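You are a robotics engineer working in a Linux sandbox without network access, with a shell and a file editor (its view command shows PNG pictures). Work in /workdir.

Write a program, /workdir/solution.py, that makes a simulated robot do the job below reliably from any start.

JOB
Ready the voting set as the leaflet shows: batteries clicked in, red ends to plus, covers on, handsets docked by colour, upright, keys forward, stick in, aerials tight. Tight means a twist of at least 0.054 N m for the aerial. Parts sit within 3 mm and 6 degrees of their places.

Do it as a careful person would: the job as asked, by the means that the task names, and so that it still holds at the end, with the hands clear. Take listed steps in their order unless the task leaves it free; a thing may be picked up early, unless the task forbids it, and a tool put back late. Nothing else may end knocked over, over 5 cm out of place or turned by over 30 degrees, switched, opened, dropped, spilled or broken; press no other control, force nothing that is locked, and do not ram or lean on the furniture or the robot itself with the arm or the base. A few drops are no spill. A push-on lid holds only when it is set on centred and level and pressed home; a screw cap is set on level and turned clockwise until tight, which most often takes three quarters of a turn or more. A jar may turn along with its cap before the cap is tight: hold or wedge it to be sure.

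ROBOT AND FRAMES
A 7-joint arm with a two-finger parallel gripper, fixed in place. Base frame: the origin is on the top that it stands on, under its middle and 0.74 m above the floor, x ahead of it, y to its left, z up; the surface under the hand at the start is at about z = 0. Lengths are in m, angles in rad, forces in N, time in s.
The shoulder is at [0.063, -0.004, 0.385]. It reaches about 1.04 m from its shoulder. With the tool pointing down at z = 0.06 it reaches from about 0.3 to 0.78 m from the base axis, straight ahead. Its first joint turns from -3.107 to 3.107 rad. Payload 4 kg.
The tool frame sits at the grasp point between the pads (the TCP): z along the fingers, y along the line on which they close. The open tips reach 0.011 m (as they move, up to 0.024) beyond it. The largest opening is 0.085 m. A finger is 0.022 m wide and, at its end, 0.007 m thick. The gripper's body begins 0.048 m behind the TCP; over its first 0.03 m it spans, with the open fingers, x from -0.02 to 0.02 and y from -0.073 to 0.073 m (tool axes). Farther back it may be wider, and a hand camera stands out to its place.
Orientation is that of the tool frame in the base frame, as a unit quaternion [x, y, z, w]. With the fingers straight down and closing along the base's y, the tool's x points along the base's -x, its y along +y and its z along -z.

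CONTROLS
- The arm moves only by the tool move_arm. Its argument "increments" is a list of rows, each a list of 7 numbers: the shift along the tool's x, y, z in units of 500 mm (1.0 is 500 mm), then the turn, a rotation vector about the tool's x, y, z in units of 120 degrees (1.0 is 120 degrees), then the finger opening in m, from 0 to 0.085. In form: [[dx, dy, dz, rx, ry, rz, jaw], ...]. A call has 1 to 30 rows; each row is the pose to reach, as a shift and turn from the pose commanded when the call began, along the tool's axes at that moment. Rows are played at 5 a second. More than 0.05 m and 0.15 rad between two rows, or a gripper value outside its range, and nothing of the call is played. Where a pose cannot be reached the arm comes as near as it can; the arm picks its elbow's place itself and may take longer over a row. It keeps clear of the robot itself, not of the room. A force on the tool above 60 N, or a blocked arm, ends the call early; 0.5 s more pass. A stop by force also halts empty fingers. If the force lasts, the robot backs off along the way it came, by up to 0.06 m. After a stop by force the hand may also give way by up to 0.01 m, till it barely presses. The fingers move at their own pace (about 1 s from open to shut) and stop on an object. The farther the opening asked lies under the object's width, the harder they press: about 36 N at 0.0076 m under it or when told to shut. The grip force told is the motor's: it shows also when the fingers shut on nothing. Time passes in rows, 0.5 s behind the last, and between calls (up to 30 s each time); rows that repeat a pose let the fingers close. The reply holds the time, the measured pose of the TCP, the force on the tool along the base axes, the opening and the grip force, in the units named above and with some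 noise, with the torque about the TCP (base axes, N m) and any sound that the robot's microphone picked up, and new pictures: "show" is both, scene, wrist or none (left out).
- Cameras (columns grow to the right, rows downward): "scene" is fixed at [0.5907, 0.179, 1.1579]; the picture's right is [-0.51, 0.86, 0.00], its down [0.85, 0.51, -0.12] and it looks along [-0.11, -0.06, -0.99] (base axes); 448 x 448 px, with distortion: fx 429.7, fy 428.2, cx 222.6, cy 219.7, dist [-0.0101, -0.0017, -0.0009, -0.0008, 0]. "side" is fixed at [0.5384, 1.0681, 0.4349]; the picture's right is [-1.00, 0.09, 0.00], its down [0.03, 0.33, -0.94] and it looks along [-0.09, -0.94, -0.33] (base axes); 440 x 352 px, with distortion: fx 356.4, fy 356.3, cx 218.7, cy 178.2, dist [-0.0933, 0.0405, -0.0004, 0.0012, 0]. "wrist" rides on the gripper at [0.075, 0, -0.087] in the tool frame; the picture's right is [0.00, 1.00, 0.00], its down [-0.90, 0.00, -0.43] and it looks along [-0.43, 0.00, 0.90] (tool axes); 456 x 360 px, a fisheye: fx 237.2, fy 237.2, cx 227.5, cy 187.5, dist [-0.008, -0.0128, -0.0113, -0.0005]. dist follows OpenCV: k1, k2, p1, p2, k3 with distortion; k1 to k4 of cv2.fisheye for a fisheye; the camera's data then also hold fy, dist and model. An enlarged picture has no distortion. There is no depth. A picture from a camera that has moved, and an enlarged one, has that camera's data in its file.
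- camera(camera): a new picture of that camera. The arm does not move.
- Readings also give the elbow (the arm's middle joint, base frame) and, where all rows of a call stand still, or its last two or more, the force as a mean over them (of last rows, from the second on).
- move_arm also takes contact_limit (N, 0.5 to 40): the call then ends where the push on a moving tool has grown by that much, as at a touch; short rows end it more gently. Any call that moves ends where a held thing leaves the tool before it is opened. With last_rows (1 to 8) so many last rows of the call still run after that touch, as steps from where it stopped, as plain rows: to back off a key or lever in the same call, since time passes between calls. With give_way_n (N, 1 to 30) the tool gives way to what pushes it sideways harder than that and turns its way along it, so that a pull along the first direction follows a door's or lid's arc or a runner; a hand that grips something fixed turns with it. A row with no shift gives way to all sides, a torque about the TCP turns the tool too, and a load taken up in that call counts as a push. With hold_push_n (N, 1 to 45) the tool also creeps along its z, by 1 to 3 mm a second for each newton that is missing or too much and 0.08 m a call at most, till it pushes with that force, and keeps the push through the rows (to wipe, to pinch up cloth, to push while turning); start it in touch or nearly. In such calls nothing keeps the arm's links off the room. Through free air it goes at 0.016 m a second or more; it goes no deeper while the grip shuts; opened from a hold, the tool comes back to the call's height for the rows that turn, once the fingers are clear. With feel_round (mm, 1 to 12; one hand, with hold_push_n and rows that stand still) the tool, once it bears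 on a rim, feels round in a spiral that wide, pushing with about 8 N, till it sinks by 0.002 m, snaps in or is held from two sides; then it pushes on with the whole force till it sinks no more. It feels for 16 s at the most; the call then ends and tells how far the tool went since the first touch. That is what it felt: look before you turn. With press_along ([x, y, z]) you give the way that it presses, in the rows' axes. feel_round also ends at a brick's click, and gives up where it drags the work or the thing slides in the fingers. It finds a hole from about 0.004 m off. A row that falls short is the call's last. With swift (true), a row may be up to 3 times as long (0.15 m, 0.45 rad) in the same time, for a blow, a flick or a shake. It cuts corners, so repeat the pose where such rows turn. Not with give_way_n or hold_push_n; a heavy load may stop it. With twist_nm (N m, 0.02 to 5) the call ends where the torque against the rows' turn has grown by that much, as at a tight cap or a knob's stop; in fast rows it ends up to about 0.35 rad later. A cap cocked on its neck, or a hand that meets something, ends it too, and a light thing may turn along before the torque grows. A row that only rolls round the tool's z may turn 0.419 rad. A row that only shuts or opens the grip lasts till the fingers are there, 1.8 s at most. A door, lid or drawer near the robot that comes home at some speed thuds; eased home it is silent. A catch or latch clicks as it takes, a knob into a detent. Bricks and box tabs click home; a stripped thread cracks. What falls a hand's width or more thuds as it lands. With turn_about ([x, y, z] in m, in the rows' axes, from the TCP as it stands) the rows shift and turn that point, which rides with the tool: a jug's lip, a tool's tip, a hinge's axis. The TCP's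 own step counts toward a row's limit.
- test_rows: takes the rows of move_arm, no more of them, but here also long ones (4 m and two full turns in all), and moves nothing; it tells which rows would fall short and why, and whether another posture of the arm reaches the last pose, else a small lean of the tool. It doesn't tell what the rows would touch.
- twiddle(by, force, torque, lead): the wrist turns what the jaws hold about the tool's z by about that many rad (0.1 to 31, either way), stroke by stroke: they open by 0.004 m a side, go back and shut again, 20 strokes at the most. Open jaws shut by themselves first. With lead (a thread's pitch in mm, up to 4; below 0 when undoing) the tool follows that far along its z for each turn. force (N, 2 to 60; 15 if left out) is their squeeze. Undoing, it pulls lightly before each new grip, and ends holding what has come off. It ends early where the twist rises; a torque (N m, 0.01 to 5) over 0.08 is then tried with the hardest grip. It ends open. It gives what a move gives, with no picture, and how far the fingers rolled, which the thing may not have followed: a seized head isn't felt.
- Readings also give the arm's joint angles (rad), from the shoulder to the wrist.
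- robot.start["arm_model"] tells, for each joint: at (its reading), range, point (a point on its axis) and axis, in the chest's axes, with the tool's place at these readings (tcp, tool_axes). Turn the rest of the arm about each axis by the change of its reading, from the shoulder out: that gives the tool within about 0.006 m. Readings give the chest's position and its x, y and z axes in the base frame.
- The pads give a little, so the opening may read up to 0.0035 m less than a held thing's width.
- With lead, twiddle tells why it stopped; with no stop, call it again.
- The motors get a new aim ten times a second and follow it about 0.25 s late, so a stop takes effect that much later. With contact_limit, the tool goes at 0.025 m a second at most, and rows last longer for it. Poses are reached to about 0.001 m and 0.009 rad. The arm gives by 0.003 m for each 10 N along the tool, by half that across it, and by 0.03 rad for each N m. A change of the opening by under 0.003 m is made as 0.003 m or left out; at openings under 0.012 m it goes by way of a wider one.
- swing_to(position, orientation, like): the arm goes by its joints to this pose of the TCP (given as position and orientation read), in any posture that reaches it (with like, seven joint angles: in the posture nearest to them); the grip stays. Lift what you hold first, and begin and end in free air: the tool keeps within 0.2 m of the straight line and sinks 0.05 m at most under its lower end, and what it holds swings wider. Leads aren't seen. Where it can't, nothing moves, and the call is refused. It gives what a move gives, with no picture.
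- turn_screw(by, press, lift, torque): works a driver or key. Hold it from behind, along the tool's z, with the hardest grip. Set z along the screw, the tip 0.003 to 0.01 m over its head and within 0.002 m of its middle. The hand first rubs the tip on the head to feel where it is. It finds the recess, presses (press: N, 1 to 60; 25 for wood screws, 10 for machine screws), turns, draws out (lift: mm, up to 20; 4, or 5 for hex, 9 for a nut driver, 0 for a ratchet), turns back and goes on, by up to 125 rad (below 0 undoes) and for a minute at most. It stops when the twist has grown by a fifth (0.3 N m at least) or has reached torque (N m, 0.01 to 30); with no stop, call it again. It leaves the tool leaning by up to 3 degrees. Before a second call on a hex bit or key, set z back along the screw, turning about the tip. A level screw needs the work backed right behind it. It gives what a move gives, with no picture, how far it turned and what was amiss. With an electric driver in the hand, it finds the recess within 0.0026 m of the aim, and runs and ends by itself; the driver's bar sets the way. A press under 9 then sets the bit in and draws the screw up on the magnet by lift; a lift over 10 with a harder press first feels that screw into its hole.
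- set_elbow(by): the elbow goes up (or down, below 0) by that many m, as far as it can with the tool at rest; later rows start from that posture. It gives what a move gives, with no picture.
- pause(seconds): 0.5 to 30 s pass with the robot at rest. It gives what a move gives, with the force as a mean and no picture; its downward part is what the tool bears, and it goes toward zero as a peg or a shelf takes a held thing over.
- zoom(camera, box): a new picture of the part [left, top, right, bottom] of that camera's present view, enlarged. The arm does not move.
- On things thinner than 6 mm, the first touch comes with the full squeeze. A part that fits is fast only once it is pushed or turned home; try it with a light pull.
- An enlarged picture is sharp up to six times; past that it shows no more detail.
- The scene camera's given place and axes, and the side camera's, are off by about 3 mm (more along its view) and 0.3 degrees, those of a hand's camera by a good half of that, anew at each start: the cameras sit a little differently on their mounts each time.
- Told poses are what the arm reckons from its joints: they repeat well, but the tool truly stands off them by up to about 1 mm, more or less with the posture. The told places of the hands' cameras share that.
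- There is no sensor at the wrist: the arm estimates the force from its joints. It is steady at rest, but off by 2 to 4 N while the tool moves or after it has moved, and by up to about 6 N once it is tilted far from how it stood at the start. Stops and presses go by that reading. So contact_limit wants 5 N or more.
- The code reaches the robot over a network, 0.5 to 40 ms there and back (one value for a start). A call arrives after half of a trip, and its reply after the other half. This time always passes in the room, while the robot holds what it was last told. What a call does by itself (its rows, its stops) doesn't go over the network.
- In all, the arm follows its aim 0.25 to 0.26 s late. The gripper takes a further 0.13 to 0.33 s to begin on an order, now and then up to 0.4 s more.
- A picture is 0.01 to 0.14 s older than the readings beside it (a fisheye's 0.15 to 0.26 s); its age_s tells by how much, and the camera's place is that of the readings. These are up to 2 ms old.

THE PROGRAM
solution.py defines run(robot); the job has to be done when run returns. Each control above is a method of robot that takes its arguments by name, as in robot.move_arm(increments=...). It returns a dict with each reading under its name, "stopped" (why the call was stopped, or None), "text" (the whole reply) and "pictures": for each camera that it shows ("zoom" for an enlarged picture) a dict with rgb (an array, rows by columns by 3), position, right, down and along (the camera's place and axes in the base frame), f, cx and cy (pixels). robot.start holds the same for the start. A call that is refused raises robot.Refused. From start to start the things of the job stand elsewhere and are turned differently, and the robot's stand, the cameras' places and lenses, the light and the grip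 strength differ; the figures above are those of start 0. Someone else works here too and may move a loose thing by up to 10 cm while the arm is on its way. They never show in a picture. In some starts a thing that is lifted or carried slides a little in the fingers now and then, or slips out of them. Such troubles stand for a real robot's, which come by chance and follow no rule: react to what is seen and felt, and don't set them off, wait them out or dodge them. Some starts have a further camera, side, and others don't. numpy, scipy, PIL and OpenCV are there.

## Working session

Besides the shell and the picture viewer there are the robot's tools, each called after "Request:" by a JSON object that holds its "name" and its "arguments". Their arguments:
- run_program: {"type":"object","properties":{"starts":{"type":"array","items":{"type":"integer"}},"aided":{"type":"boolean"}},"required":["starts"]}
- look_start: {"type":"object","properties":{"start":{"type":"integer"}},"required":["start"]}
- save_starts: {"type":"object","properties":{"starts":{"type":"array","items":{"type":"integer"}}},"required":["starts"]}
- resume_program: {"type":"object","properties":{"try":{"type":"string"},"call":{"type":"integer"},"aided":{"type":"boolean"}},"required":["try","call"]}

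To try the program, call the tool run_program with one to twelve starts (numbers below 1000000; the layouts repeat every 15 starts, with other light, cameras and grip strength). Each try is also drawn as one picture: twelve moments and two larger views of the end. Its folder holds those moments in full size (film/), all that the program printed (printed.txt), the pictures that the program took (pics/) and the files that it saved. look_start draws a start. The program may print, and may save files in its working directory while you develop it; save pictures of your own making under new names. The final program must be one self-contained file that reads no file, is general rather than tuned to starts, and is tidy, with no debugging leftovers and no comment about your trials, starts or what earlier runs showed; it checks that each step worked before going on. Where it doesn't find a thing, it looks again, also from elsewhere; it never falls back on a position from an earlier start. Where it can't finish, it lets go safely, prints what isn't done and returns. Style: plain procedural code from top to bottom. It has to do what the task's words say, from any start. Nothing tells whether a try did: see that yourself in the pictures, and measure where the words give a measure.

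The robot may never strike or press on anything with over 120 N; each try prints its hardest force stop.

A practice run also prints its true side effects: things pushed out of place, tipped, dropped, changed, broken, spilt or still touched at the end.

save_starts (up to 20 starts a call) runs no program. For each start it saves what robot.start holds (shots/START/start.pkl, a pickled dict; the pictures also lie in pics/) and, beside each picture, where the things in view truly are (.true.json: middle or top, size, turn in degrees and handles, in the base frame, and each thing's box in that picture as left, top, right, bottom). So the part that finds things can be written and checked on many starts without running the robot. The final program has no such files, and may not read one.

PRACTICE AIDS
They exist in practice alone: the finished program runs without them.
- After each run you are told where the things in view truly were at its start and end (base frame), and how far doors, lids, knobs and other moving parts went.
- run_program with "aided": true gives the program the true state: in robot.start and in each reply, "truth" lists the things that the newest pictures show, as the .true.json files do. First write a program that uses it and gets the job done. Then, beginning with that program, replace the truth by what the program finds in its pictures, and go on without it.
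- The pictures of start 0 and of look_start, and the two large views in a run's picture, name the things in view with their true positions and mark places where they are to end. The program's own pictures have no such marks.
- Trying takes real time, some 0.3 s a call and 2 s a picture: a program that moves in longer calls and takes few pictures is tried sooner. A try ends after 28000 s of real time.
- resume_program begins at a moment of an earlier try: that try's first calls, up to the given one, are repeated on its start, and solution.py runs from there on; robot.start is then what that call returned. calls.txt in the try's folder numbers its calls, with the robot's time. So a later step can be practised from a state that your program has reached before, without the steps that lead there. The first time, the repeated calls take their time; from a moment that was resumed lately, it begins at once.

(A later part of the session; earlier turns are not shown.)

```bash
cd /workdir/dev; cat p2_arm.py p3_vision.py
```

```text
# ---------------------------------------------------------------- the arm's kinematics

def read_arm_model(start):
    model = start["arm_model"]
    chest = pose(np.array(start["chest axes"]).T, start["chest position"])
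    bot["at"] = np.array(model["at"])
    bot["limits"] = np.array(model["range"]).T + [[0.12, 0.1, 0.12, 0.3, 0.12, 0.1, 0.25],
                                                  [-0.12, -0.1, -0.12, -0.1, -0.12, -0.1, -0.25]]
    bot["points"] = apply(chest, model["point"])
    bot["axes"] = np.array([unit(chest[:3, :3] @ axis) for axis in model["axis"]])
    axes = Rotation.from_matrix(np.array(model["tool_axes"]).T).as_matrix()
    bot["tcp"] = chest @ pose(axes, model["tcp"])


def forward(q):
    """Tool poses, and points on and directions of the joints' axes, for rows of joint angles."""
    T = np.tile(np.eye(4), (len(q), 1, 1))
    points, axes = [], []
    for j, (point, axis) in enumerate(zip(bot["points"], bot["axes"])):
        points.append(T[:, :3, :3] @ point + T[:, :3, 3])
        axes.append(T[:, :3, :3] @ axis)
        step = np.tile(np.eye(4), (len(q), 1, 1))
        step[:, :3, :3] = Rotation.from_rotvec(np.outer(q[:, j] - bot["at"][j], axis)).as_matrix()
        step[:, :3, 3] = point - step[:, :3, :3] @ point
        T = T @ step
    return T @ bot["tcp"], np.stack(points, 1), np.stack(axes, 1)


def solve(goals, q, rounds=25):
    """Joint angles near q that reach each of the tool poses, and which of them do."""
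    goals, q = np.asarray(goals), np.clip(q, *bot["limits"])
    for _ in range(rounds + 1):
        T, points, axes = forward(q)
        twist = Rotation.from_matrix(goals[:, :3, :3] @ T[:, :3, :3].transpose(0, 2, 1)).as_rotvec()
        miss = np.hstack([goals[:, :3, 3] - T[:, :3, 3], 0.3 * twist])
        if np.abs(miss).max() < 0.0002:
            break
        J = np.concatenate([np.cross(axes, T[:, None, :3, 3] - points), 0.3 * axes], 2)
        free = np.ones(q.shape + (1,))
        for _ in range(2):
            K = J * free
            step = (K @ np.linalg.solve(K.transpose(0, 2, 1) @ K + 1e-4 * np.eye(6), miss[..., None]))[..., 0]
            free[(q <= bot["limits"][0]) & (step < 0) | (q >= bot["limits"][1]) & (step > 0)] = 0
        q = np.clip(q + step / np.maximum(1, np.abs(step).max(1, keepdims=True) / 0.4), *bot["limits"])
    return q, np.abs(miss).max(1) < 0.0008


def strain(q):
    """How awkward a posture is: the elbow swung aside, stretched or folded, a wrist near its end."""
    over = np.maximum(np.abs(q[:, 4:]) - [1.2, 1.6, 2.3], 0)
    return (0.5 * q[:, 2] ** 2 + np.sum(over ** 2 * [0.5, 4, 2], 1)
            + 6 * np.maximum(0.7 - q[:, 3], 0) ** 2 + 10 * np.maximum(q[:, 3] - 2.2, 0) ** 2)


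def postures(goals):
    """The easiest elbow-up posture for each tool pose, and its strain (inf where there is none)."""
    goals = np.asarray(goals)
    wrist = goals[:, :3, 3] - 0.31 * goals[:, :3, 2] - bot["points"][1]
    best, cost = np.zeros((len(goals), 7)), np.full(len(goals), np.inf)
    span = np.linalg.norm(wrist, axis=1)
    for swivel in (0.0, 0.6, -0.6):
        i = np.flatnonzero((span > 0.24) & (span < 0.74) & (cost > 0.3))
        if len(i) == 0:
            break
        q = np.zeros((len(i), 7))
        q[:, 0] = np.arctan2(wrist[i, 1], wrist[i, 0]) + swivel
        q[:, 2] = swivel
        q[:, 3] = np.arccos(np.clip((span[i] ** 2 - 0.2759) / 0.2645, -1, 1))
        q[:, 1] = np.arccos(wrist[i, 2] / span[i]) - np.arcsin(0.3143 * np.sin(q[:, 3]) / span[i])
        q[:, 5] = 0.5
        T = forward(q)[0]
        q[:, 6] = np.arctan2(-np.sum(goals[i, :3, 0] * T[:, :3, 1], 1), np.sum(goals[i, :3, 0] * T[:, :3, 0], 1))
        q, reached = solve(goals[i], q)
        new = np.where(reached & (np.abs(q[:, 2]) < 1.4), strain(q), np.inf)
        better = new < cost[i]
        best[i[better]], cost[i[better]] = q[better], new[better]
    return best, cost


# ---------------------------------------------------------------- pictures

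CAMERA_MOUNT = shift(0.0751, 0, -0.0867) @ turn(Y, -0.4446) @ turn(Z, 90 * DEG)
WOOD = np.array([175.0, 155.0, 125.0])
HUES = {"orange": (23, 18), "green": (135, 56), "blue": (221, 31), "yellow": (51, 15), "red": (0, 15),
        "battery": (25, 44), "tan": (33, 16)}


def camera_pose(pic):
    return pose(np.stack([pic["right"], pic["down"], pic["along"]], 1), pic["position"])


def project(pic, points):
    x, y, z = np.moveaxis(apply(inverse(pic["pose"]), points), -1, 0)
    d = pic.get("dist")
    if d is not None and pic["model"] == "fisheye":
        r = np.hypot(x, y) + 1e-12
        t = np.minimum(np.arctan2(r, z), 1.3)
        k = t * (1 + d[0] * t ** 2 + d[1] * t ** 4 + d[2] * t ** 6 + d[3] * t ** 8) / r
        u, v = x * k, y * k
    else:
        u, v = x / np.maximum(z, 0.005), y / np.maximum(z, 0.005)
        if d is not None:
            rr = np.minimum(u * u + v * v, 1.5)
            k = 1 + d[0] * rr + d[1] * rr ** 2 + d[4] * rr ** 3
            u, v = (u * k + 2 * d[2] * u * v + d[3] * (rr + 2 * u * u),
                    v * k + 2 * d[3] * u * v + d[2] * (rr + 2 * v * v))
    return np.stack([pic["cx"] + pic["f"] * u, pic["cy"] + pic.get("fy", pic["f"]) * v], -1)


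def sample(image, uv):
    rows = np.resize(uv.astype(np.float32), (uv.size // 1000 + 1, 500, 2))
    values = cv2.remap(image, rows, None, cv2.INTER_LINEAR, borderMode=cv2.BORDER_CONSTANT)
    return values.reshape(-1, *image.shape[2:])[:uv.size // 2].reshape(uv.shape[:-1] + image.shape[2:])


def prepared(raw, gain=1.0, mount_error=LEVEL):
    """A picture with its camera's pose corrected and its colour cast taken out."""
    pic = dict(raw)
    pic["pose"] = camera_pose(raw) @ mount_error
    pic["image"] = cv2.GaussianBlur(raw["rgb"].astype(np.float32), (0, 0), 0.7) * np.float32(gain)
    pic["hsv"] = cv2.cvtColor(pic["image"] + 3, cv2.COLOR_RGB2HSV)
    pic["seen"] = np.ones(raw["rgb"].shape[:2], np.float32)
    pic["maps"] = {}
    return pic


def white_balance(rgb):
    """Gains that give the table, the commonest warm colour in view, its usual tone."""
    pixels = rgb.reshape(-1, 3)[::5].astype(float)
    warm = pixels[(pixels[:, 0] > 1.15 * pixels[:, 2]) & (pixels[:, 1] > 1.05 * pixels[:, 2]) & (pixels[:, 0] > 45)]
    return WOOD / np.median(warm, 0) if len(warm) > 100 else np.ones(3)


def within(values, low, high, soft):
    return np.clip(np.minimum(values - low, high - values) / soft + 0.5, 0, 1)


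def likeness(pic, colour):
    """A map that falls off where this colour ends."""
    if colour not in pic["maps"]:
        hue, sat, value = cv2.split(pic["hsv"])
        if colour in HUES:
            middle, reach = HUES[colour]
            m = sat * within((hue - middle + 180) % 360 - 180, -reach, reach, 8) * np.clip(value / 25 - 0.6, 0, 1)
        elif colour == "white":
            m = np.clip(1 - 2 * sat, 0, 1) * np.clip(value / 120, 0, 1)
        else:
            m = np.log(value + 10) * (0.5 if colour == "bright" else -0.5)
        pic["maps"][colour] = m.astype(np.float32)
    return pic["maps"][colour]


def disc(radius):
    return cv2.getStructuringElement(cv2.MORPH_ELLIPSE, (2 * radius + 1, 2 * radius + 1))


def presence(pic, colour):
    """A map from 0 to 1 of where the picture shows this colour."""
    if (colour, "is") not in pic["maps"]:
        hue, sat, value = cv2.split(pic["hsv"])
        if colour == "table":
            m = within(hue, 20, 58, 8) * within(sat, 0.16, 0.42, 0.04) * within(value, 60, 999, 20)
        elif colour == "tan":
            m = within(hue, 22, 42, 4) * within(sat, 0.37, 0.66, 0.08) * within(value, 45, 999, 20)
        elif colour == "white":
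            m = within(sat, -1, 0.18, 0.06) * within(value, 90, 999, 30)
        elif colour == "dark":
            m = within(sat, -1, 0.42, 0.1) * within(value, -99, 105, 30)
        elif colour == "print":
            paper = cv2.morphologyEx(pic["image"][..., 2], cv2.MORPH_CLOSE, disc(12))
            marks = (pic["image"][..., 2] < 0.8 * paper) & (sat < 0.3) & (paper > 110) & (pic["seen"] > 0)
            m = cv2.morphologyEx(marks.astype(np.uint8), cv2.MORPH_CLOSE, disc(28))
        else:
            m = within(likeness(pic, colour), {"green": 0.33, "blue": 0.42}.get(colour, 0.52), 9, 0.16)
        pic["maps"][colour, "is"] = m.astype(np.float32)
    return pic["maps"][colour, "is"]


def draw(pic, shape, grow=0.0):
    """The pixels that a shape (in the base frame) covers, grown by so many pixels."""
    mask = np.zeros(pic["image"].shape[:2], np.uint8)
    for points, r in shape:
        depth = np.linalg.norm(points.mean(0) - pic["pose"][:3, 3])
        hull = cv2.convexHull(np.round(np.clip(project(pic, points), -3000, 3000) * 8).astype(np.int32))
        cv2.fillConvexPoly(mask, hull, 1, shift=3)
        edge = int(round(2 * (grow + r * pic["f"] / depth)))
        if edge > 1:
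            cv2.polylines(mask, [hull], True, 1, edge, shift=3)
    return mask


def outline(pic, shape, T):
    """Points on a shape's outline (in its own frame), their outward normals and rounding in pixels."""
    parts = placed(shape, T)
    found = []
    for k, ((own, r), (points, _)) in enumerate(zip(shape, parts)):
        uv = project(pic, points)
        ring = cv2.convexHull(uv.astype(np.float32), returnPoints=False).ravel()
        a, b = ring, np.roll(ring, -1)
        step = uv[b] - uv[a]
        length = np.linalg.norm(step, axis=1) + 1e-9
        ends = np.cumsum(length)
        s = np.arange(1.0, ends[-1], max(2.0, ends[-1] / 160))
        i = np.searchsorted(ends, s)
        t = 1 - (ends[i] - s) / length[i]
        spots = own[a[i]] + t[:, None] * (own[b[i]] - own[a[i]])
        seen = apply(T, spots)
        at = project(pic, seen)
        normal = step[i, ::-1] * [1, -1] / length[i, None]
        normal *= np.sign(np.sum((at - uv[ring].mean(0)) * normal, 1))[:, None]
        bulge = r * pic["f"] / np.linalg.norm(seen - pic["pose"][:3, 3], axis=1)
        free = np.ones(len(s), bool)
        if len(shape) > 1 and len(s):
            others = draw(pic, parts[:k] + parts[k + 1:]).astype(np.float32)
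            free = sample(others, at + normal * (bulge[:, None] + 2.5)) < 0.3
        found.append(np.column_stack([spots, normal, bulge])[free])
    found = np.vstack(found)
    return found[:, :3], found[:, 3:5], found[:, 5]


def find_edges(pic, colour, at, normal, reach):
    """How far along each normal the colour ends, and whether it clearly does."""
    s = np.arange(-reach - 2.0, reach + 2.01, 0.5)
    line = at[:, None] + s[None, :, None] * normal[:, None]
    side = normal[:, None, ::-1] * [1, -1]
    m, rgb = (sum(sample(image, line + k * side) for k in (-1, 0, 1)) / 3
              for image in (likeness(pic, colour), pic["image"]))
    fall = np.maximum(m[:, :-8] - m[:, 8:], 0)
    contrast = np.linalg.norm(rgb[:, 3:-5] - rgb[:, 5:-3], axis=2)
    rows = np.arange(len(at))
    k = np.argmax(fall * np.sqrt(contrast) * (1 - 0.4 * (s[4:-4] / reach) ** 2), 1)
    near = np.clip(k[:, None] + np.arange(-2, 3), 0, fall.shape[1] - 1)
    k = np.clip(near[rows, np.argmax(contrast[rows[:, None], near], 1)], 1, fall.shape[1] - 2)
    a, b, c = (contrast[rows, k + j] for j in (-1, 0, 1))
    offset = s[4 + k] + 0.5 * np.clip(0.5 * (c - a) / np.maximum(2 * b - a - c, 1e-6), -1, 1)
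    return offset, (fall[rows, k] > 0.08) & (b > 3)


def fit(layers, T, slack, axes=LEVEL, reaches=(12, 7, 4, 2.5, 2)):
    """Moves a model until its outline lies on the edges in one or more pictures.

    layers lists (picture, shape, colour); slack tells how far the pose may stray along and about
    the given axes. Returns the pose and the share of the visible outline that lies on edges.
    """
    axes, slack = axes[:3, :3], np.maximum(slack, 1e-7)
    total, share = np.zeros(6), 0.0
    for reach in reaches:
        found, count = [], 0
        for pic, shape, colour in layers:
            spots, normal, bulge = outline(pic, shape, T)
            if len(spots):
                at = project(pic, apply(T, spots)) + normal * bulge[:, None]
                visible = sample(pic["seen"][5:-5, 5:-5], at - 5) > 0.9
                offset, clear = find_edges(pic, colour, at, normal, reach)
                goal, k = np.sum(at * normal, 1) + offset - bulge, visible & clear
                found.append((pic, spots[k], normal[k], goal[k]))
                count += visible.sum()
        if sum(len(goal) for *_, goal in found) < 12:
            return T, 0.0
        for scale in (reach / 2, reach / 3, reach / 4, reach / 4):
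            rows = []
            for pic, spots, normal, goal in found:
                points = apply(T, spots)
                along = np.sum(project(pic, points + 1e-5 * np.eye(4, 3)[:, None]) * normal, 2)
                slope = (along[:3] - along[3]).T / 1e-5
                rows.append(np.column_stack([slope @ axes, np.cross(points - T[:3, 3], slope) @ axes, goal - along[3]]))
            J, miss = np.vstack(rows)[:, :6] * slack, np.vstack(rows)[:, 6]
            w = 0.5 / (1 + (miss / scale) ** 2) ** 2
            step = np.linalg.solve(J.T @ (J * w[:, None]) + np.eye(6), J.T @ (w * miss) - total / slack) * slack
            total += step
            T = pose(turn(axes @ step[3:])[:3, :3] @ T[:3, :3], T[:3, 3] + axes @ step[:3])
        share = np.sum(np.abs(miss) < 1.2) / max(count, 30)
    return T, share


def hide(pic, shape, grow=3):
    """Marks what a shape (in the base frame) covers as not to be looked at."""
    pic["seen"] = pic["seen"] * (1 - draw(pic, shape, grow))


def level_of(pic, image, points):
    """The mean of a map over the last but one axis of the points, as far as they are seen, and the seen share."""
    uv = project(pic, points)
    seen = sample(pic["seen"], uv)
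    return np.sum(sample(image, uv) * seen, -1) / np.maximum(seen.sum(-1), 1), seen.mean(-1)


def probes(kind, colour, rest):
    """Where a thing resting at the origin shows which colour, and the rings round it that do not."""
    x, y, z = np.abs(rest[:3, :3]) @ HALF[kind]
    inside = [(rectangle(x - min(0.003, x / 2), y - min(0.003, y / 2), 2 * z), colour)]
    rings = [rectangle(x + 0.006, y + 0.006, level) for level in (0, 2 * z)]
    if kind == "battery":
        inside = [(grid(range(-21, 12, 4), (-4, 0, 4), (11,)) * MM, "yellow"),
                  (grid((17, 20), (-3, 3), (11,)) * MM, "red")]
    elif kind == "leaflet":
        inside = [(apply(SHEET, grid(range(-180, 181, 40), range(-130, 131, 37), (0,)) * MM), colour)]
        rings = [apply(SHEET, rectangle(0.215, 0.162, 0, 60))]
    elif kind in ("stick", "aerial") and z > y and z > x:
        inside = [(grid((-2 * MM, 2 * MM), (0,), np.linspace(0.7 * z, 1.9 * z, 8)), colour)]
        rings = [rectangle(x + 0.006, y + 0.006, level, 16) for level in (0.6 * z, 2 * z)]
    return inside, rings


def match(pic, colour, inside, rings, spots, yaw):
    """How well the picture shows a thing, given by its probes, at each spot."""
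    levels = [level_of(pic, presence(pic, c), spots[:, None] + apply(turn(Z, yaw), points)) for points, c in inside]
    beyond = []
    for ring in rings:
        uv = project(pic, spots[:, None] + apply(turn(Z, yaw), ring))
        beyond.append(sample(presence(pic, colour), uv) * sample(pic["seen"], uv))
    return np.mean([level * np.minimum(1, seen / 0.7) for level, seen in levels], 0) - np.min(beyond, 0).mean(1)


def search(pic, kind, colour, rest, spots):
    """The pose, near one of the spots, in which a resting thing suits the picture best, and how well."""
    inside, rings = probes(kind, colour, rest)
    points, step = inside[0][0], search_step(kind)
    yaws = np.linspace(-np.pi, np.pi, int(5 * np.abs(points[:, :2]).max() / step) + 8, endpoint=False)
    cloud = np.array([apply(turn(Z, 2.4 * k), point) for k, point in enumerate(points[:32])])
    hint = np.prod(level_of(pic, presence(pic, colour), spots[:, None] + cloud), 0)
    spots = spots[np.argsort(-hint)[:min(2000, np.sum(hint > 0.08))]]
    best, score = None, 0.0
    for _ in range(3 if len(spots) else 0):
        for yaw in yaws:
            value = match(pic, colour, inside, rings, spots, yaw)
            if kind == "leaflet":
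                value -= spots @ turn(Z, yaw)[:3, 1] < 0.1
            if value.max() > score:
                best, score = (spots[value.argmax()], yaw), value.max()
        if best is None:
            break
        step /= 2.5
        spots = best[0] + grid(range(-2, 3), range(-2, 3), (0,)) * step
        yaws = best[1] + np.arange(-2, 3) * (yaws[1] - yaws[0]) / 2.5
    return (None, 0.0) if best is None else (resting(kind, rest, *best[0], best[1]), score)


def search_step(kind):
    return float(np.clip(0.25 * np.sort(HALF[kind])[1], 0.004, 0.015))


def resting(kind, rest, x, y, floor, yaw):
    return flat(x, y, floor + np.abs(rest[2, :3]) @ HALF[kind], yaw) @ rest
```

```bash
cd /workdir/dev; cat p4_space.py p5_plans.py
```

```text
# ---------------------------------------------------------------- room to move

STAND = [(shift(0.0175, 0.0415, 0.0825), (0.104, 0.173, 0.018)), (shift(0.06, 0, 0.25), (0.05, 0.05, 0.17)),
         (shift(-0.05, 0.17, 0.65), (0.03, 0.03, 0.55))]
STAND += [(flat(0, 0, 0.03, k * 45 * DEG), (0.111, 0.046, 0.035)) for k in range(4)]


def obstacles(skip=()):
    """Boxes, as pose and half size, round the robot's stand, the things and the wall behind the leaflet."""
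    boxes = list(STAND)
    for name, thing in world.items():
        T = thing["pose"]
        if name in skip or T is None:
            continue
        if name == "leaflet":
            boxes += [(T @ SHEET @ shift(z=-0.03), (0.215, 0.162, 0.035)), (T @ shift(0, 0.39, 0.7), (1.5, 0.2, 0.7))]
        elif thing["kind"] == "aerial":
            boxes += [(T, (0.004, 0.004, 0.0455)), (T @ shift(z=-0.015), (0.006, 0.006, 0.03))]
        elif model_of(name) == "open handset":
            boxes += [(T @ shift(*points.mean(0)), np.ptp(points, axis=0) / 2 + r) for points, r in shape_of(name)]
        elif thing["on"] not in names("handset") or model_of(thing["on"]) == "open handset":
            boxes.append((T, HALF[thing["kind"]]))
    return boxes


def hand_balls(width):
    """Balls (x, y, z, radius) that fill the hand and wrist, in the tool frame."""
    tip, y = tip_reach(width) / MM, width / 2 / MM
    balls = [(0, s, -68, 22) for s in (-18, 0, 18)] + [(62, s, -160, 26) for s in (-28, 0, 28)]
    balls += [(0, 0, -108, 41), (0, 0, -135, 44), (81, 0, -100, 26), (55, 0, -118, 15), (-48, 0, -105, 26)]
    balls += [(0, 0, z, 52) for z in (-165, -205, -245, -285)]
    for side in (1, -1):
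        balls += [(x, side * (y + 3.3), tip - z, 3.5) for x in (-7.5, 0, 7.5) for z in (3.5, 10, 18, 30)]
        balls += [(x, side * (y + 8.5), tip - z, 5) for x in (-3.5, 3.5) for z in (7, 16, 28)]
        knuckle, root = np.array([y + 19, tip - 48]), np.array([47 + y / 3, -85])
        for s, z in (knuckle - [12, -2], knuckle, (knuckle + root) / 2, root):
            balls += [(x, side * s, z, 11) for x in (-8, 8)]
    return np.array(balls) * MM


def thing_balls(kind, T=LEVEL):
    r = min(0.005, HALF[kind].min())
    spans = [np.linspace(r - half, half - r, int(np.ceil((half - r) / 0.007)) + 1) for half in HALF[kind]]
    centres = apply(T, grid(*spans))
    return np.column_stack([centres, np.full(len(centres), r)])


def distance(centres, radii, boxes):
    """For each row of balls, how near it comes to a box."""
    nearest = np.full(len(centres), 1.0)
    for T, half in boxes:
        d = np.abs((centres - T[:3, 3]) @ T[:3, :3]) - half
        d = np.linalg.norm(np.maximum(d, 0), axis=2) + np.minimum(d.max(2), 0) - radii
        nearest = np.minimum(nearest, d.min(1))
    return nearest


def carried(tools, balls):
    tools = np.reshape(tools, (-1, 4, 4))
    return np.einsum("nij,mj->nmi", tools[:, :3, :3], balls[:, :3]) + tools[:, None, :3, 3]


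def room(tools, balls, boxes):
    return distance(carried(tools, balls), balls[:, 3], boxes)


def height(tools, balls):
    return (carried(tools, balls)[..., 2] - balls[:, 3]).min(1)


def arm_room(q, boxes):
    """How near the forearm comes to a box."""
    points = forward(q)[1]
    share = np.linspace(0, 1, 9)[:, None]
    return distance(points[:, None, 3] * (1 - share) + points[:, None, 5] * share, 0.06, boxes)


def load_balls():
    """The hand as it is now, with what it holds."""
    balls = hand_balls(max(bot["width"], bot["jaw"]))
    return np.vstack([balls, thing_balls(world[bot["holds"]]["kind"], bot["held"])]) if bot["holds"] else balls


def clear_way(q0, q1):
    """Postures through which the arm gets from q0 to q1, raised at the shoulder as far as needed."""
    balls, boxes = load_balls(), obstacles(family(bot["holds"]))
    shoulder = np.eye(7)[1]
    best, most = None, -1.0
    for lift, ramp in [(0, 0.5)] + list(itertools.product((0.1, 0.2, 0.35, 0.55, 0.8, 1.1), (0.2, 0))):
        stops = [q0, q0 + ramp * (q1 - q0) - lift * shoulder, q1 - ramp * (q1 - q0) - lift * shoulder, q1]
        stops = stops if lift else [q0, q1]
        q = np.vstack([np.linspace(a, b, int(np.abs((b - a) * [4, 4, 3, 3, 2, 2, 1]).max() / 0.1) + 2)
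                       for a, b in zip(stops, stops[1:])])
        tools = forward(q)[0]
        free = np.min([room(tools, balls, boxes), height(tools, balls), arm_room(q, boxes)], 0)
        travelled = np.cumsum(np.r_[0, np.linalg.norm(np.diff(tools[:, :3, 3], axis=0), axis=1)])
        wanted = np.min([free[0] + travelled / 8, free[-1] + (travelled[-1] - travelled) / 8], 0)
        spare = (free - np.minimum(0.8 * wanted, 0.025) + 0.001).min()
        if spare > 0:
            return stops[1:]
        if spare > most and free.min() > 0.003:
            best, most = stops[1:], spare
    return best


# ---------------------------------------------------------------- moving

def trouble(why):
    raise RuntimeError(why)


def lost(name, what_happened):
    """Raises trouble with a thing that has to be looked for afresh."""
    world[name].update(on=None, home=False, unsure=world[name]["kind"] in RESTS)
    trouble(f"the {name} {what_happened}")


def note(reply, still=False):
    """Keeps the readings of a reply."""
    bot.update(tool=pose(Rotation.from_quat(reply["orientation"]).as_matrix(), reply["position"]),
               joints=np.array(reply["joint angles"]), width=reply["width"], force=np.array(reply["force"]),
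               stopped=reply["stopped"], still=still)
    bot["snaps"] += any(word in line for line in reply["text"].splitlines() if line.startswith("heard")
                        for word in ("snap", "click"))
    if bot["holds"]:
        put(bot["holds"], bot["tool"] @ bot["held"])
    return reply


def check_hold():
    """Raises trouble if what was held has left the fingers."""
    name = bot["holds"]
    if name and bot["width"] < bot["held width"] - 0.003:
        bot["holds"] = None
        lost(name, "slipped out of the fingers")


def play(steps, **options):
    """Plays steps in the tool frame as rows; tells whether they were stopped."""
    rows = [[float(v) for v in (*step[:3, 3] / 0.5, *rotvec(step) / (120 * DEG), bot["jaw"])] for step in steps]
    note(bot["robot"].move_arm(increments=rows, **options))
    if bot["stopped"] and bot["holds"]:
        stopped = bot["stopped"]
        note(bot["robot"].pause(seconds=1.0), still=True)
        bot["stopped"] = stopped
    check_hold()
    return bool(bot["stopped"])


def glide(goal, stride=0.03, **options):
    """Moves the tool in a straight line; tells whether it was stopped on the way."""
    while True:
        step = inverse(bot["tool"]) @ goal
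        length, angle = gap(LEVEL, step)
        count = int(max(1, np.ceil(length / stride), np.ceil(angle / 0.12)))
        stopped = play([between(LEVEL, step, k / count) for k in range(1, min(count, 30) + 1)], **options)
        if stopped or count <= 30:
            return stopped


def nudge(v, **options):
    return glide(moved(bot["tool"], v), **options)


def approach(goal):
    """Goes slowly to a pose that should be free; tells whether it got there or nearly, and backs off if not."""
    start = bot["tool"]
    if glide(goal, stride=0.005, contact_limit=8) and gap(bot["tool"], goal)[0] > 0.004:
        glide(start)
        return False
    return True


def settle(goal, point=(0, 0, 0)):
    """Brings a point of the tool frame as near to its goal as steps of 1 mm and half a degree allow."""
    for _ in range(4):
        error = inverse(bot["tool"]) @ goal
        options = []
        for extra in grid((0, -1, 1), (0, -1, 1), (0,)):
            angles = (np.round(rotvec(error) / (0.5 * DEG) * 0.85) + extra) * 0.5 * DEG
            way = apply(error, point) - apply(turn(angles), point)
            step = np.round(way / MM * 0.9) * MM
            cost = np.hypot(np.linalg.norm((way - step)[:2]), 0.025 * np.linalg.norm(angles - rotvec(error)))
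            options.append((cost + 0.00005 * (step.any() or angles.any()), step, angles))
        _, step, angles = min(options, key=lambda option: option[0])
        if not step.any() and not angles.any():
            return
        play([shift(*step) @ turn(angles)] * 2)


def set_jaw(width):
    if abs(width - bot["jaw"]) > 0.002:
        bot["jaw"] = float(np.clip(width, 0, 0.085))
        play([LEVEL])


def rest():
    if not bot["still"]:
        note(bot["robot"].pause(seconds=0.5), still=True)
        check_hold()


def swing(goal, like):
    try:
        note(bot["robot"].swing_to(position=goal[:3, 3].tolist(), like=like.tolist(),
                                   orientation=Rotation.from_matrix(goal[:3, :3]).as_quat().tolist()))
    except bot["robot"].Refused:
        way = [between(bot["tool"], goal, t) for t in np.linspace(0.1, 1, 10)]
        if min(room(way, load_balls(), obstacles(family(bot["holds"]))).min(), height(way, load_balls()).min()) < 0.005:
            raise
        glide(goal, stride=0.02)
    if bot["stopped"]:
        rest()
        trouble("the arm was stopped in a swing")
    check_hold()


def travel(goal, q=None):
    """Swings the arm to a pose in free air, round what is in the way."""
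    if q is None:
        (q,), (cost,) = postures([goal])
        if cost == np.inf:
            trouble("a place is out of reach")
    for _ in range(3):
        stops = clear_way(bot["joints"], q)
        if stops:
            break
        nudge(0.04 * Z, stride=0.01, contact_limit=10)
    else:
        trouble("there is no clear way for the arm")
    for stop in stops:
        parts = int(np.abs((stop - bot["joints"]) * [1, 1, 0.7, 0.7, 0.5, 0.5, 0]).max() / 0.9) + 1
        for like in np.linspace(bot["joints"], stop, parts + 1)[1:]:
            swing(goal if np.allclose(like, q) else forward(like[None])[0][0], like)


# ---------------------------------------------------------------- keeping track

def add(name, kind, colour=None):
    """Enters a thing. It is "home" once fitted, "unsure" till it is looked for, "odd" if not flat on the table."""
    world[name] = dict(kind=kind, colour=colour, pose=None, last=None, on=None, home=False, unsure=False, odd=False)


def put(name, T, on=None):
    """Records where a thing is and what carries it; what it carries itself goes along."""
    world[name].update(pose=T, last=T, on=on, seat=inverse(world[on]["pose"]) @ T if on else None)
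    for other, thing in world.items():
        if thing["on"] == name:
            put(other, T @ thing["seat"], name)


def forget(name):
    for member in family(name):
        world[member]["pose"] = None


def family(name):
    return [name] + [member for other in world if name and world[other]["on"] == name for member in family(other)]


def names(kind):
    return [name for name, thing in world.items() if thing["kind"] == kind]


def model_of(name):
    thing = world[name]
    is_open = thing["kind"] == "handset" and not world[f"{thing['colour']} cover"]["home"]
    return "open handset" if is_open else thing["kind"]


def shape_of(name):
    return SHAPES[model_of(name)]


def body_of(name):
    return placed(shape_of(name), world[name]["pose"])


def extent(name):
    """The heights of a thing's lowest and highest point."""
    T = world[name]["pose"]
    half = np.abs(T[2, :3]) @ HALF[world[name]["kind"]]
    return T[2, 3] - half, T[2, 3] + half


def stands(name):
    return abs(world[name]["pose"][2, np.argmax(HALF[world[name]["kind"]])]) > 0.9


# ---------------------------------------------------------------- choosing grasps and places

GRIP_DEPTHS = {"handset": (0.025, 0.014), "cover": (0.02,), "stick": (0.022, 0.015), "aerial": (0.028,),
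               "battery": (0.02,)}


def grasps(name):
    """Ways to take a thing as it rests, each with the tool's pose, the width gripped and a cost."""
    T, kind = levelled(world[name]["pose"]), world[name]["kind"]
    tilt = world[name]["pose"] @ inverse(T)
    half, up = HALF[kind], np.argmax(np.abs(T[2, :3]))
    bottom, top = T[2, 3] - half[up], T[2, 3] + half[up]
    sides = [(np.arctan2(T[1, k], T[0, k]), 2 * half[k], half[3 - up - k]) for k in range(3) if k != up]
    if kind == "aerial" and stands(name):
        sides = [(sides[0][0] + a * DEG, 0.014, 0) for a in range(0, 180, 15)]
    found = []
    for (across, width, length), side in itertools.product(sides, (90 * DEG, -90 * DEG)):
        if width > 0.07:
            continue
        spare = length - 0.016
        offsets = (0, spare, -spare) if spare > 0.005 else (0,)
        pitches = np.array((0, 15, -15, 30, -30, 45, -45, 57, -57)) * DEG
        for offset, pitch, depth in itertools.product(offsets, pitches, GRIP_DEPTHS[kind]):
            anchor = apply(flat(*T[:2, 3], top - depth + 0.008, across + side), (offset, 0, 0))
            gripped = 0.011 if kind == "aerial" and apply(inverse(T), anchor)[2] > 0.015 else width
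            tool = hand_down(anchor, across + side, pitch) @ shift(z=0.008 - tip_reach(gripped))
            pads = np.vstack([pad(gripped + spread, k)[0] for spread in (0, 0.016) for k in (1, -1)])
            tool[2, 3] += max(0, bottom + (0.0043 if top - bottom > 0.012 else 0.003)
                              - apply(tool, pad(gripped, 1)[0])[:, 2].min())
            tool = tilt @ tool
            tool[2, 3] += max(0, 0.002 - apply(tool, pads)[:, 2].min())
            cost = np.arccos(min(1, -tool[2, 2])) + 0.3 * bool(offset) + 0.6 * (depth < GRIP_DEPTHS[kind][0])
            cost += 0.6 * (kind == "battery" and width > 0.02) + 0.2 * (width > 0.06)
            if tool[2, 2] < -0.45:
                found.append(dict(tool=tool, width=gripped, pitch=pitch, offset=offset, cost=cost))
    return found


def passable(paths, balls, boxes):
    """For rows of tool poses to be passed in a straight line: the posture at the first, and a cost."""
    paths = np.array(paths)
    steps = np.concatenate([paths[:, :-1] * (1 - t) + paths[:, 1:] * t for t in np.linspace(0, 1, 4)], 1)
    free = room(steps, balls, boxes).reshape(len(paths), -1).min(1)
    large = balls[balls[:, 3] > 0.01]
    free = np.minimum(free, height(steps, large).reshape(len(paths), -1).min(1) - 0.003)
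    first, cost = np.zeros((len(paths), 7)), np.where(free > 0.0015, 100 * np.maximum(0.008 - free, 0), np.inf)
    i = np.flatnonzero(cost < np.inf)
    if len(i):
        first[i], effort = postures(paths[i, 0])
        q = first[i]
        for k in range(paths.shape[1]):
            q, reached = solve(paths[i, k], q)
            effort = np.where(reached & (arm_room(q, boxes) > 0.005), np.maximum(effort, strain(q)), np.inf)
        cost[i] += effort
    return first, cost


def way_out(name, grasp, boxes):
    """Shifts that lift a gripped thing clear: straight up, or first out from under the robot's stand."""
    back = -unit(grasp["tool"][:3, 2] * [1, 1, 0]) * (grasp["pitch"] != 0)
    hand, load = hand_balls(grasp["width"]), thing_balls(world[name]["kind"], grasp["held"])
    around = STAND if world[name]["odd"] else obstacles(family(name) + [world[name]["on"]])
    for way in [[0.06 * Z]] + [[z * Z, z * Z + 0.06 * back, 0.06 * Z + 0.08 * back] for z in (0.03, 0.012)]:
        stops = [moved(grasp["tool"], v) for v in way]
        tools = [between(a, b, t) for a, b in zip([grasp["tool"]] + stops, stops) for t in (0.34, 0.67, 1)]
        if room(tools, hand, boxes).min() > 0.001 and room(tools[1:], load, around).min() > 0.002:
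            if solve(stops[-1:], grasp["q"][None])[1][0]:
                return way
    return None


def open_grasps(name, options, boxes):
    """Those of the grasps that the arm can get to and lift the thing from, the easiest first."""
    thing, found = world[name], []
    core = [(thing["pose"], HALF[thing["kind"]] - 0.004)]
    if thing["odd"]:
        boxes = [(moved(T, -0.003 * Z), half) for T, half in boxes]
    for width in {option["width"] for option in options}:
        batch = [option for option in options if option["width"] == width]
        paths = [[option["tool"] @ shift(z=-0.055), option["tool"]] for option in batch]
        openings = (width + 0.016, width + 0.008)
        firsts, costs = zip(*[passable(paths, hand_balls(opening), boxes + core) for opening in openings])
        costs = np.array(costs) + [[0], [0.4]]
        for i, (option, k) in enumerate(zip(batch, costs.argmin(0))):
            if costs[k, i] < np.inf:
                cost = option["cost"] + costs[k, i] + 0.1 * np.abs(firsts[k][i] - bot["joints"]).max()
                found.append(dict(option, opening=openings[k], hover=paths[i][0], q=firsts[k][i], cost=cost,
                                  held=inverse(option["tool"]) @ thing["pose"]))
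    found = [dict(grasp, way=way_out(name, grasp, boxes)) for grasp in sorted(found, key=lambda g: g["cost"])[:40]]
    return [grasp for grasp in found if grasp["way"]]


def best_pair(options, goals, boxes, rise):
    """The cheapest of the grasps together with one of the goals (pose, cost) that it can bring the thing to."""
    best = None
    for width in {option["width"] for option in options}:
        pairs = [(option, goal, extra) for option in options if option["width"] == width for goal, extra in goals]
        tools = [goal @ inverse(option["held"]) for option, goal, _ in pairs]
        pairs = [(*pair, tool) for pair, tool in zip(pairs, tools) if tool[2, 2] < -0.45]
        if not pairs:
            continue
        first, cost = passable([[moved(pair[3], rise * Z), pair[3]] for pair in pairs], hand_balls(width + 0.008), boxes)
        for (option, goal, extra, tool), q, c in zip(pairs, first, cost):
            c += option["cost"] + extra + 0.08 * np.abs(q - option["q"]).max()
            if c < (best["total"] if best else np.inf):
                best = dict(option, goal=goal, goal_q=q, total=c)
    return best


def free_spots(name):
    """Places on the table with room round them for a thing, the handiest first."""
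    radius = HALF[world[name]["kind"]].max()
    spots = bot["table"]
    reach = np.linalg.norm(spots[:, :2] - bot["points"][1, :2], axis=1)
    spots, reach = spots[(reach > 0.32) & (reach < 0.66)], reach[(reach > 0.32) & (reach < 0.66)]
    free = distance(spots[:, None] + np.outer((0.005, 0.07), Z), radius, obstacles(family(name)))
    near = np.linalg.norm(spots - world[name]["pose"][:3, 3], axis=1)
    cost = 40 * np.maximum(0.06 - free, 0) + 8 * np.maximum(np.abs(reach - 0.48) - 0.08, 0) + near
    chosen = []
    for spot in spots[np.argsort(cost)[:200]][free[np.argsort(cost)[:200]] > 0.015]:
        if all(np.linalg.norm(spot - other) > 0.06 for other in chosen):
            chosen.append(spot)
    return chosen[:8]


def can_rest(held, rests):
    """Whether a thing held like this can be set down in one of these attitudes, with the hand above it."""
    return any((how @ inverse(held))[2, 2] < -0.45 for how in rests)


def plan_aside(name, options, rests, next_grip=None):
    """A grasp and a free place at which to set the thing down in one of the given attitudes, handy for a next grip."""
    kind, boxes = world[name]["kind"], obstacles(family(name))
    options = [option for option in options if can_rest(option["held"], rests)][:10]
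    for spot in free_spots(name) if options else ():
        goals = [resting(kind, how, *spot, yaw * DEG) for how in rests for yaw in range(0, 360, 30)]
        costs = np.zeros(len(goals))
        if next_grip is not None:
            paths = [[goal @ inverse(next_grip) @ shift(z=z) for z in (-0.055, 0)] for goal in goals]
            costs = 2 * passable(paths, hand_balls(0.066), boxes)[1]
        plan = best_pair(options, list(zip(goals, costs)), boxes, 0.06)
        if plan:
            return plan
    return None


def attitude(T):
    """How a thing in this pose rests, apart from its place and heading."""
    if T is None:
        return LEVEL
    k = np.argmax(np.abs(T[2, :3]))
    up, ahead = np.eye(3)[k] * np.sign(T[2, k]), np.eye(3)[(k + 1) % 3]
    return pose(np.array([ahead, np.cross(up, ahead), up]))
```

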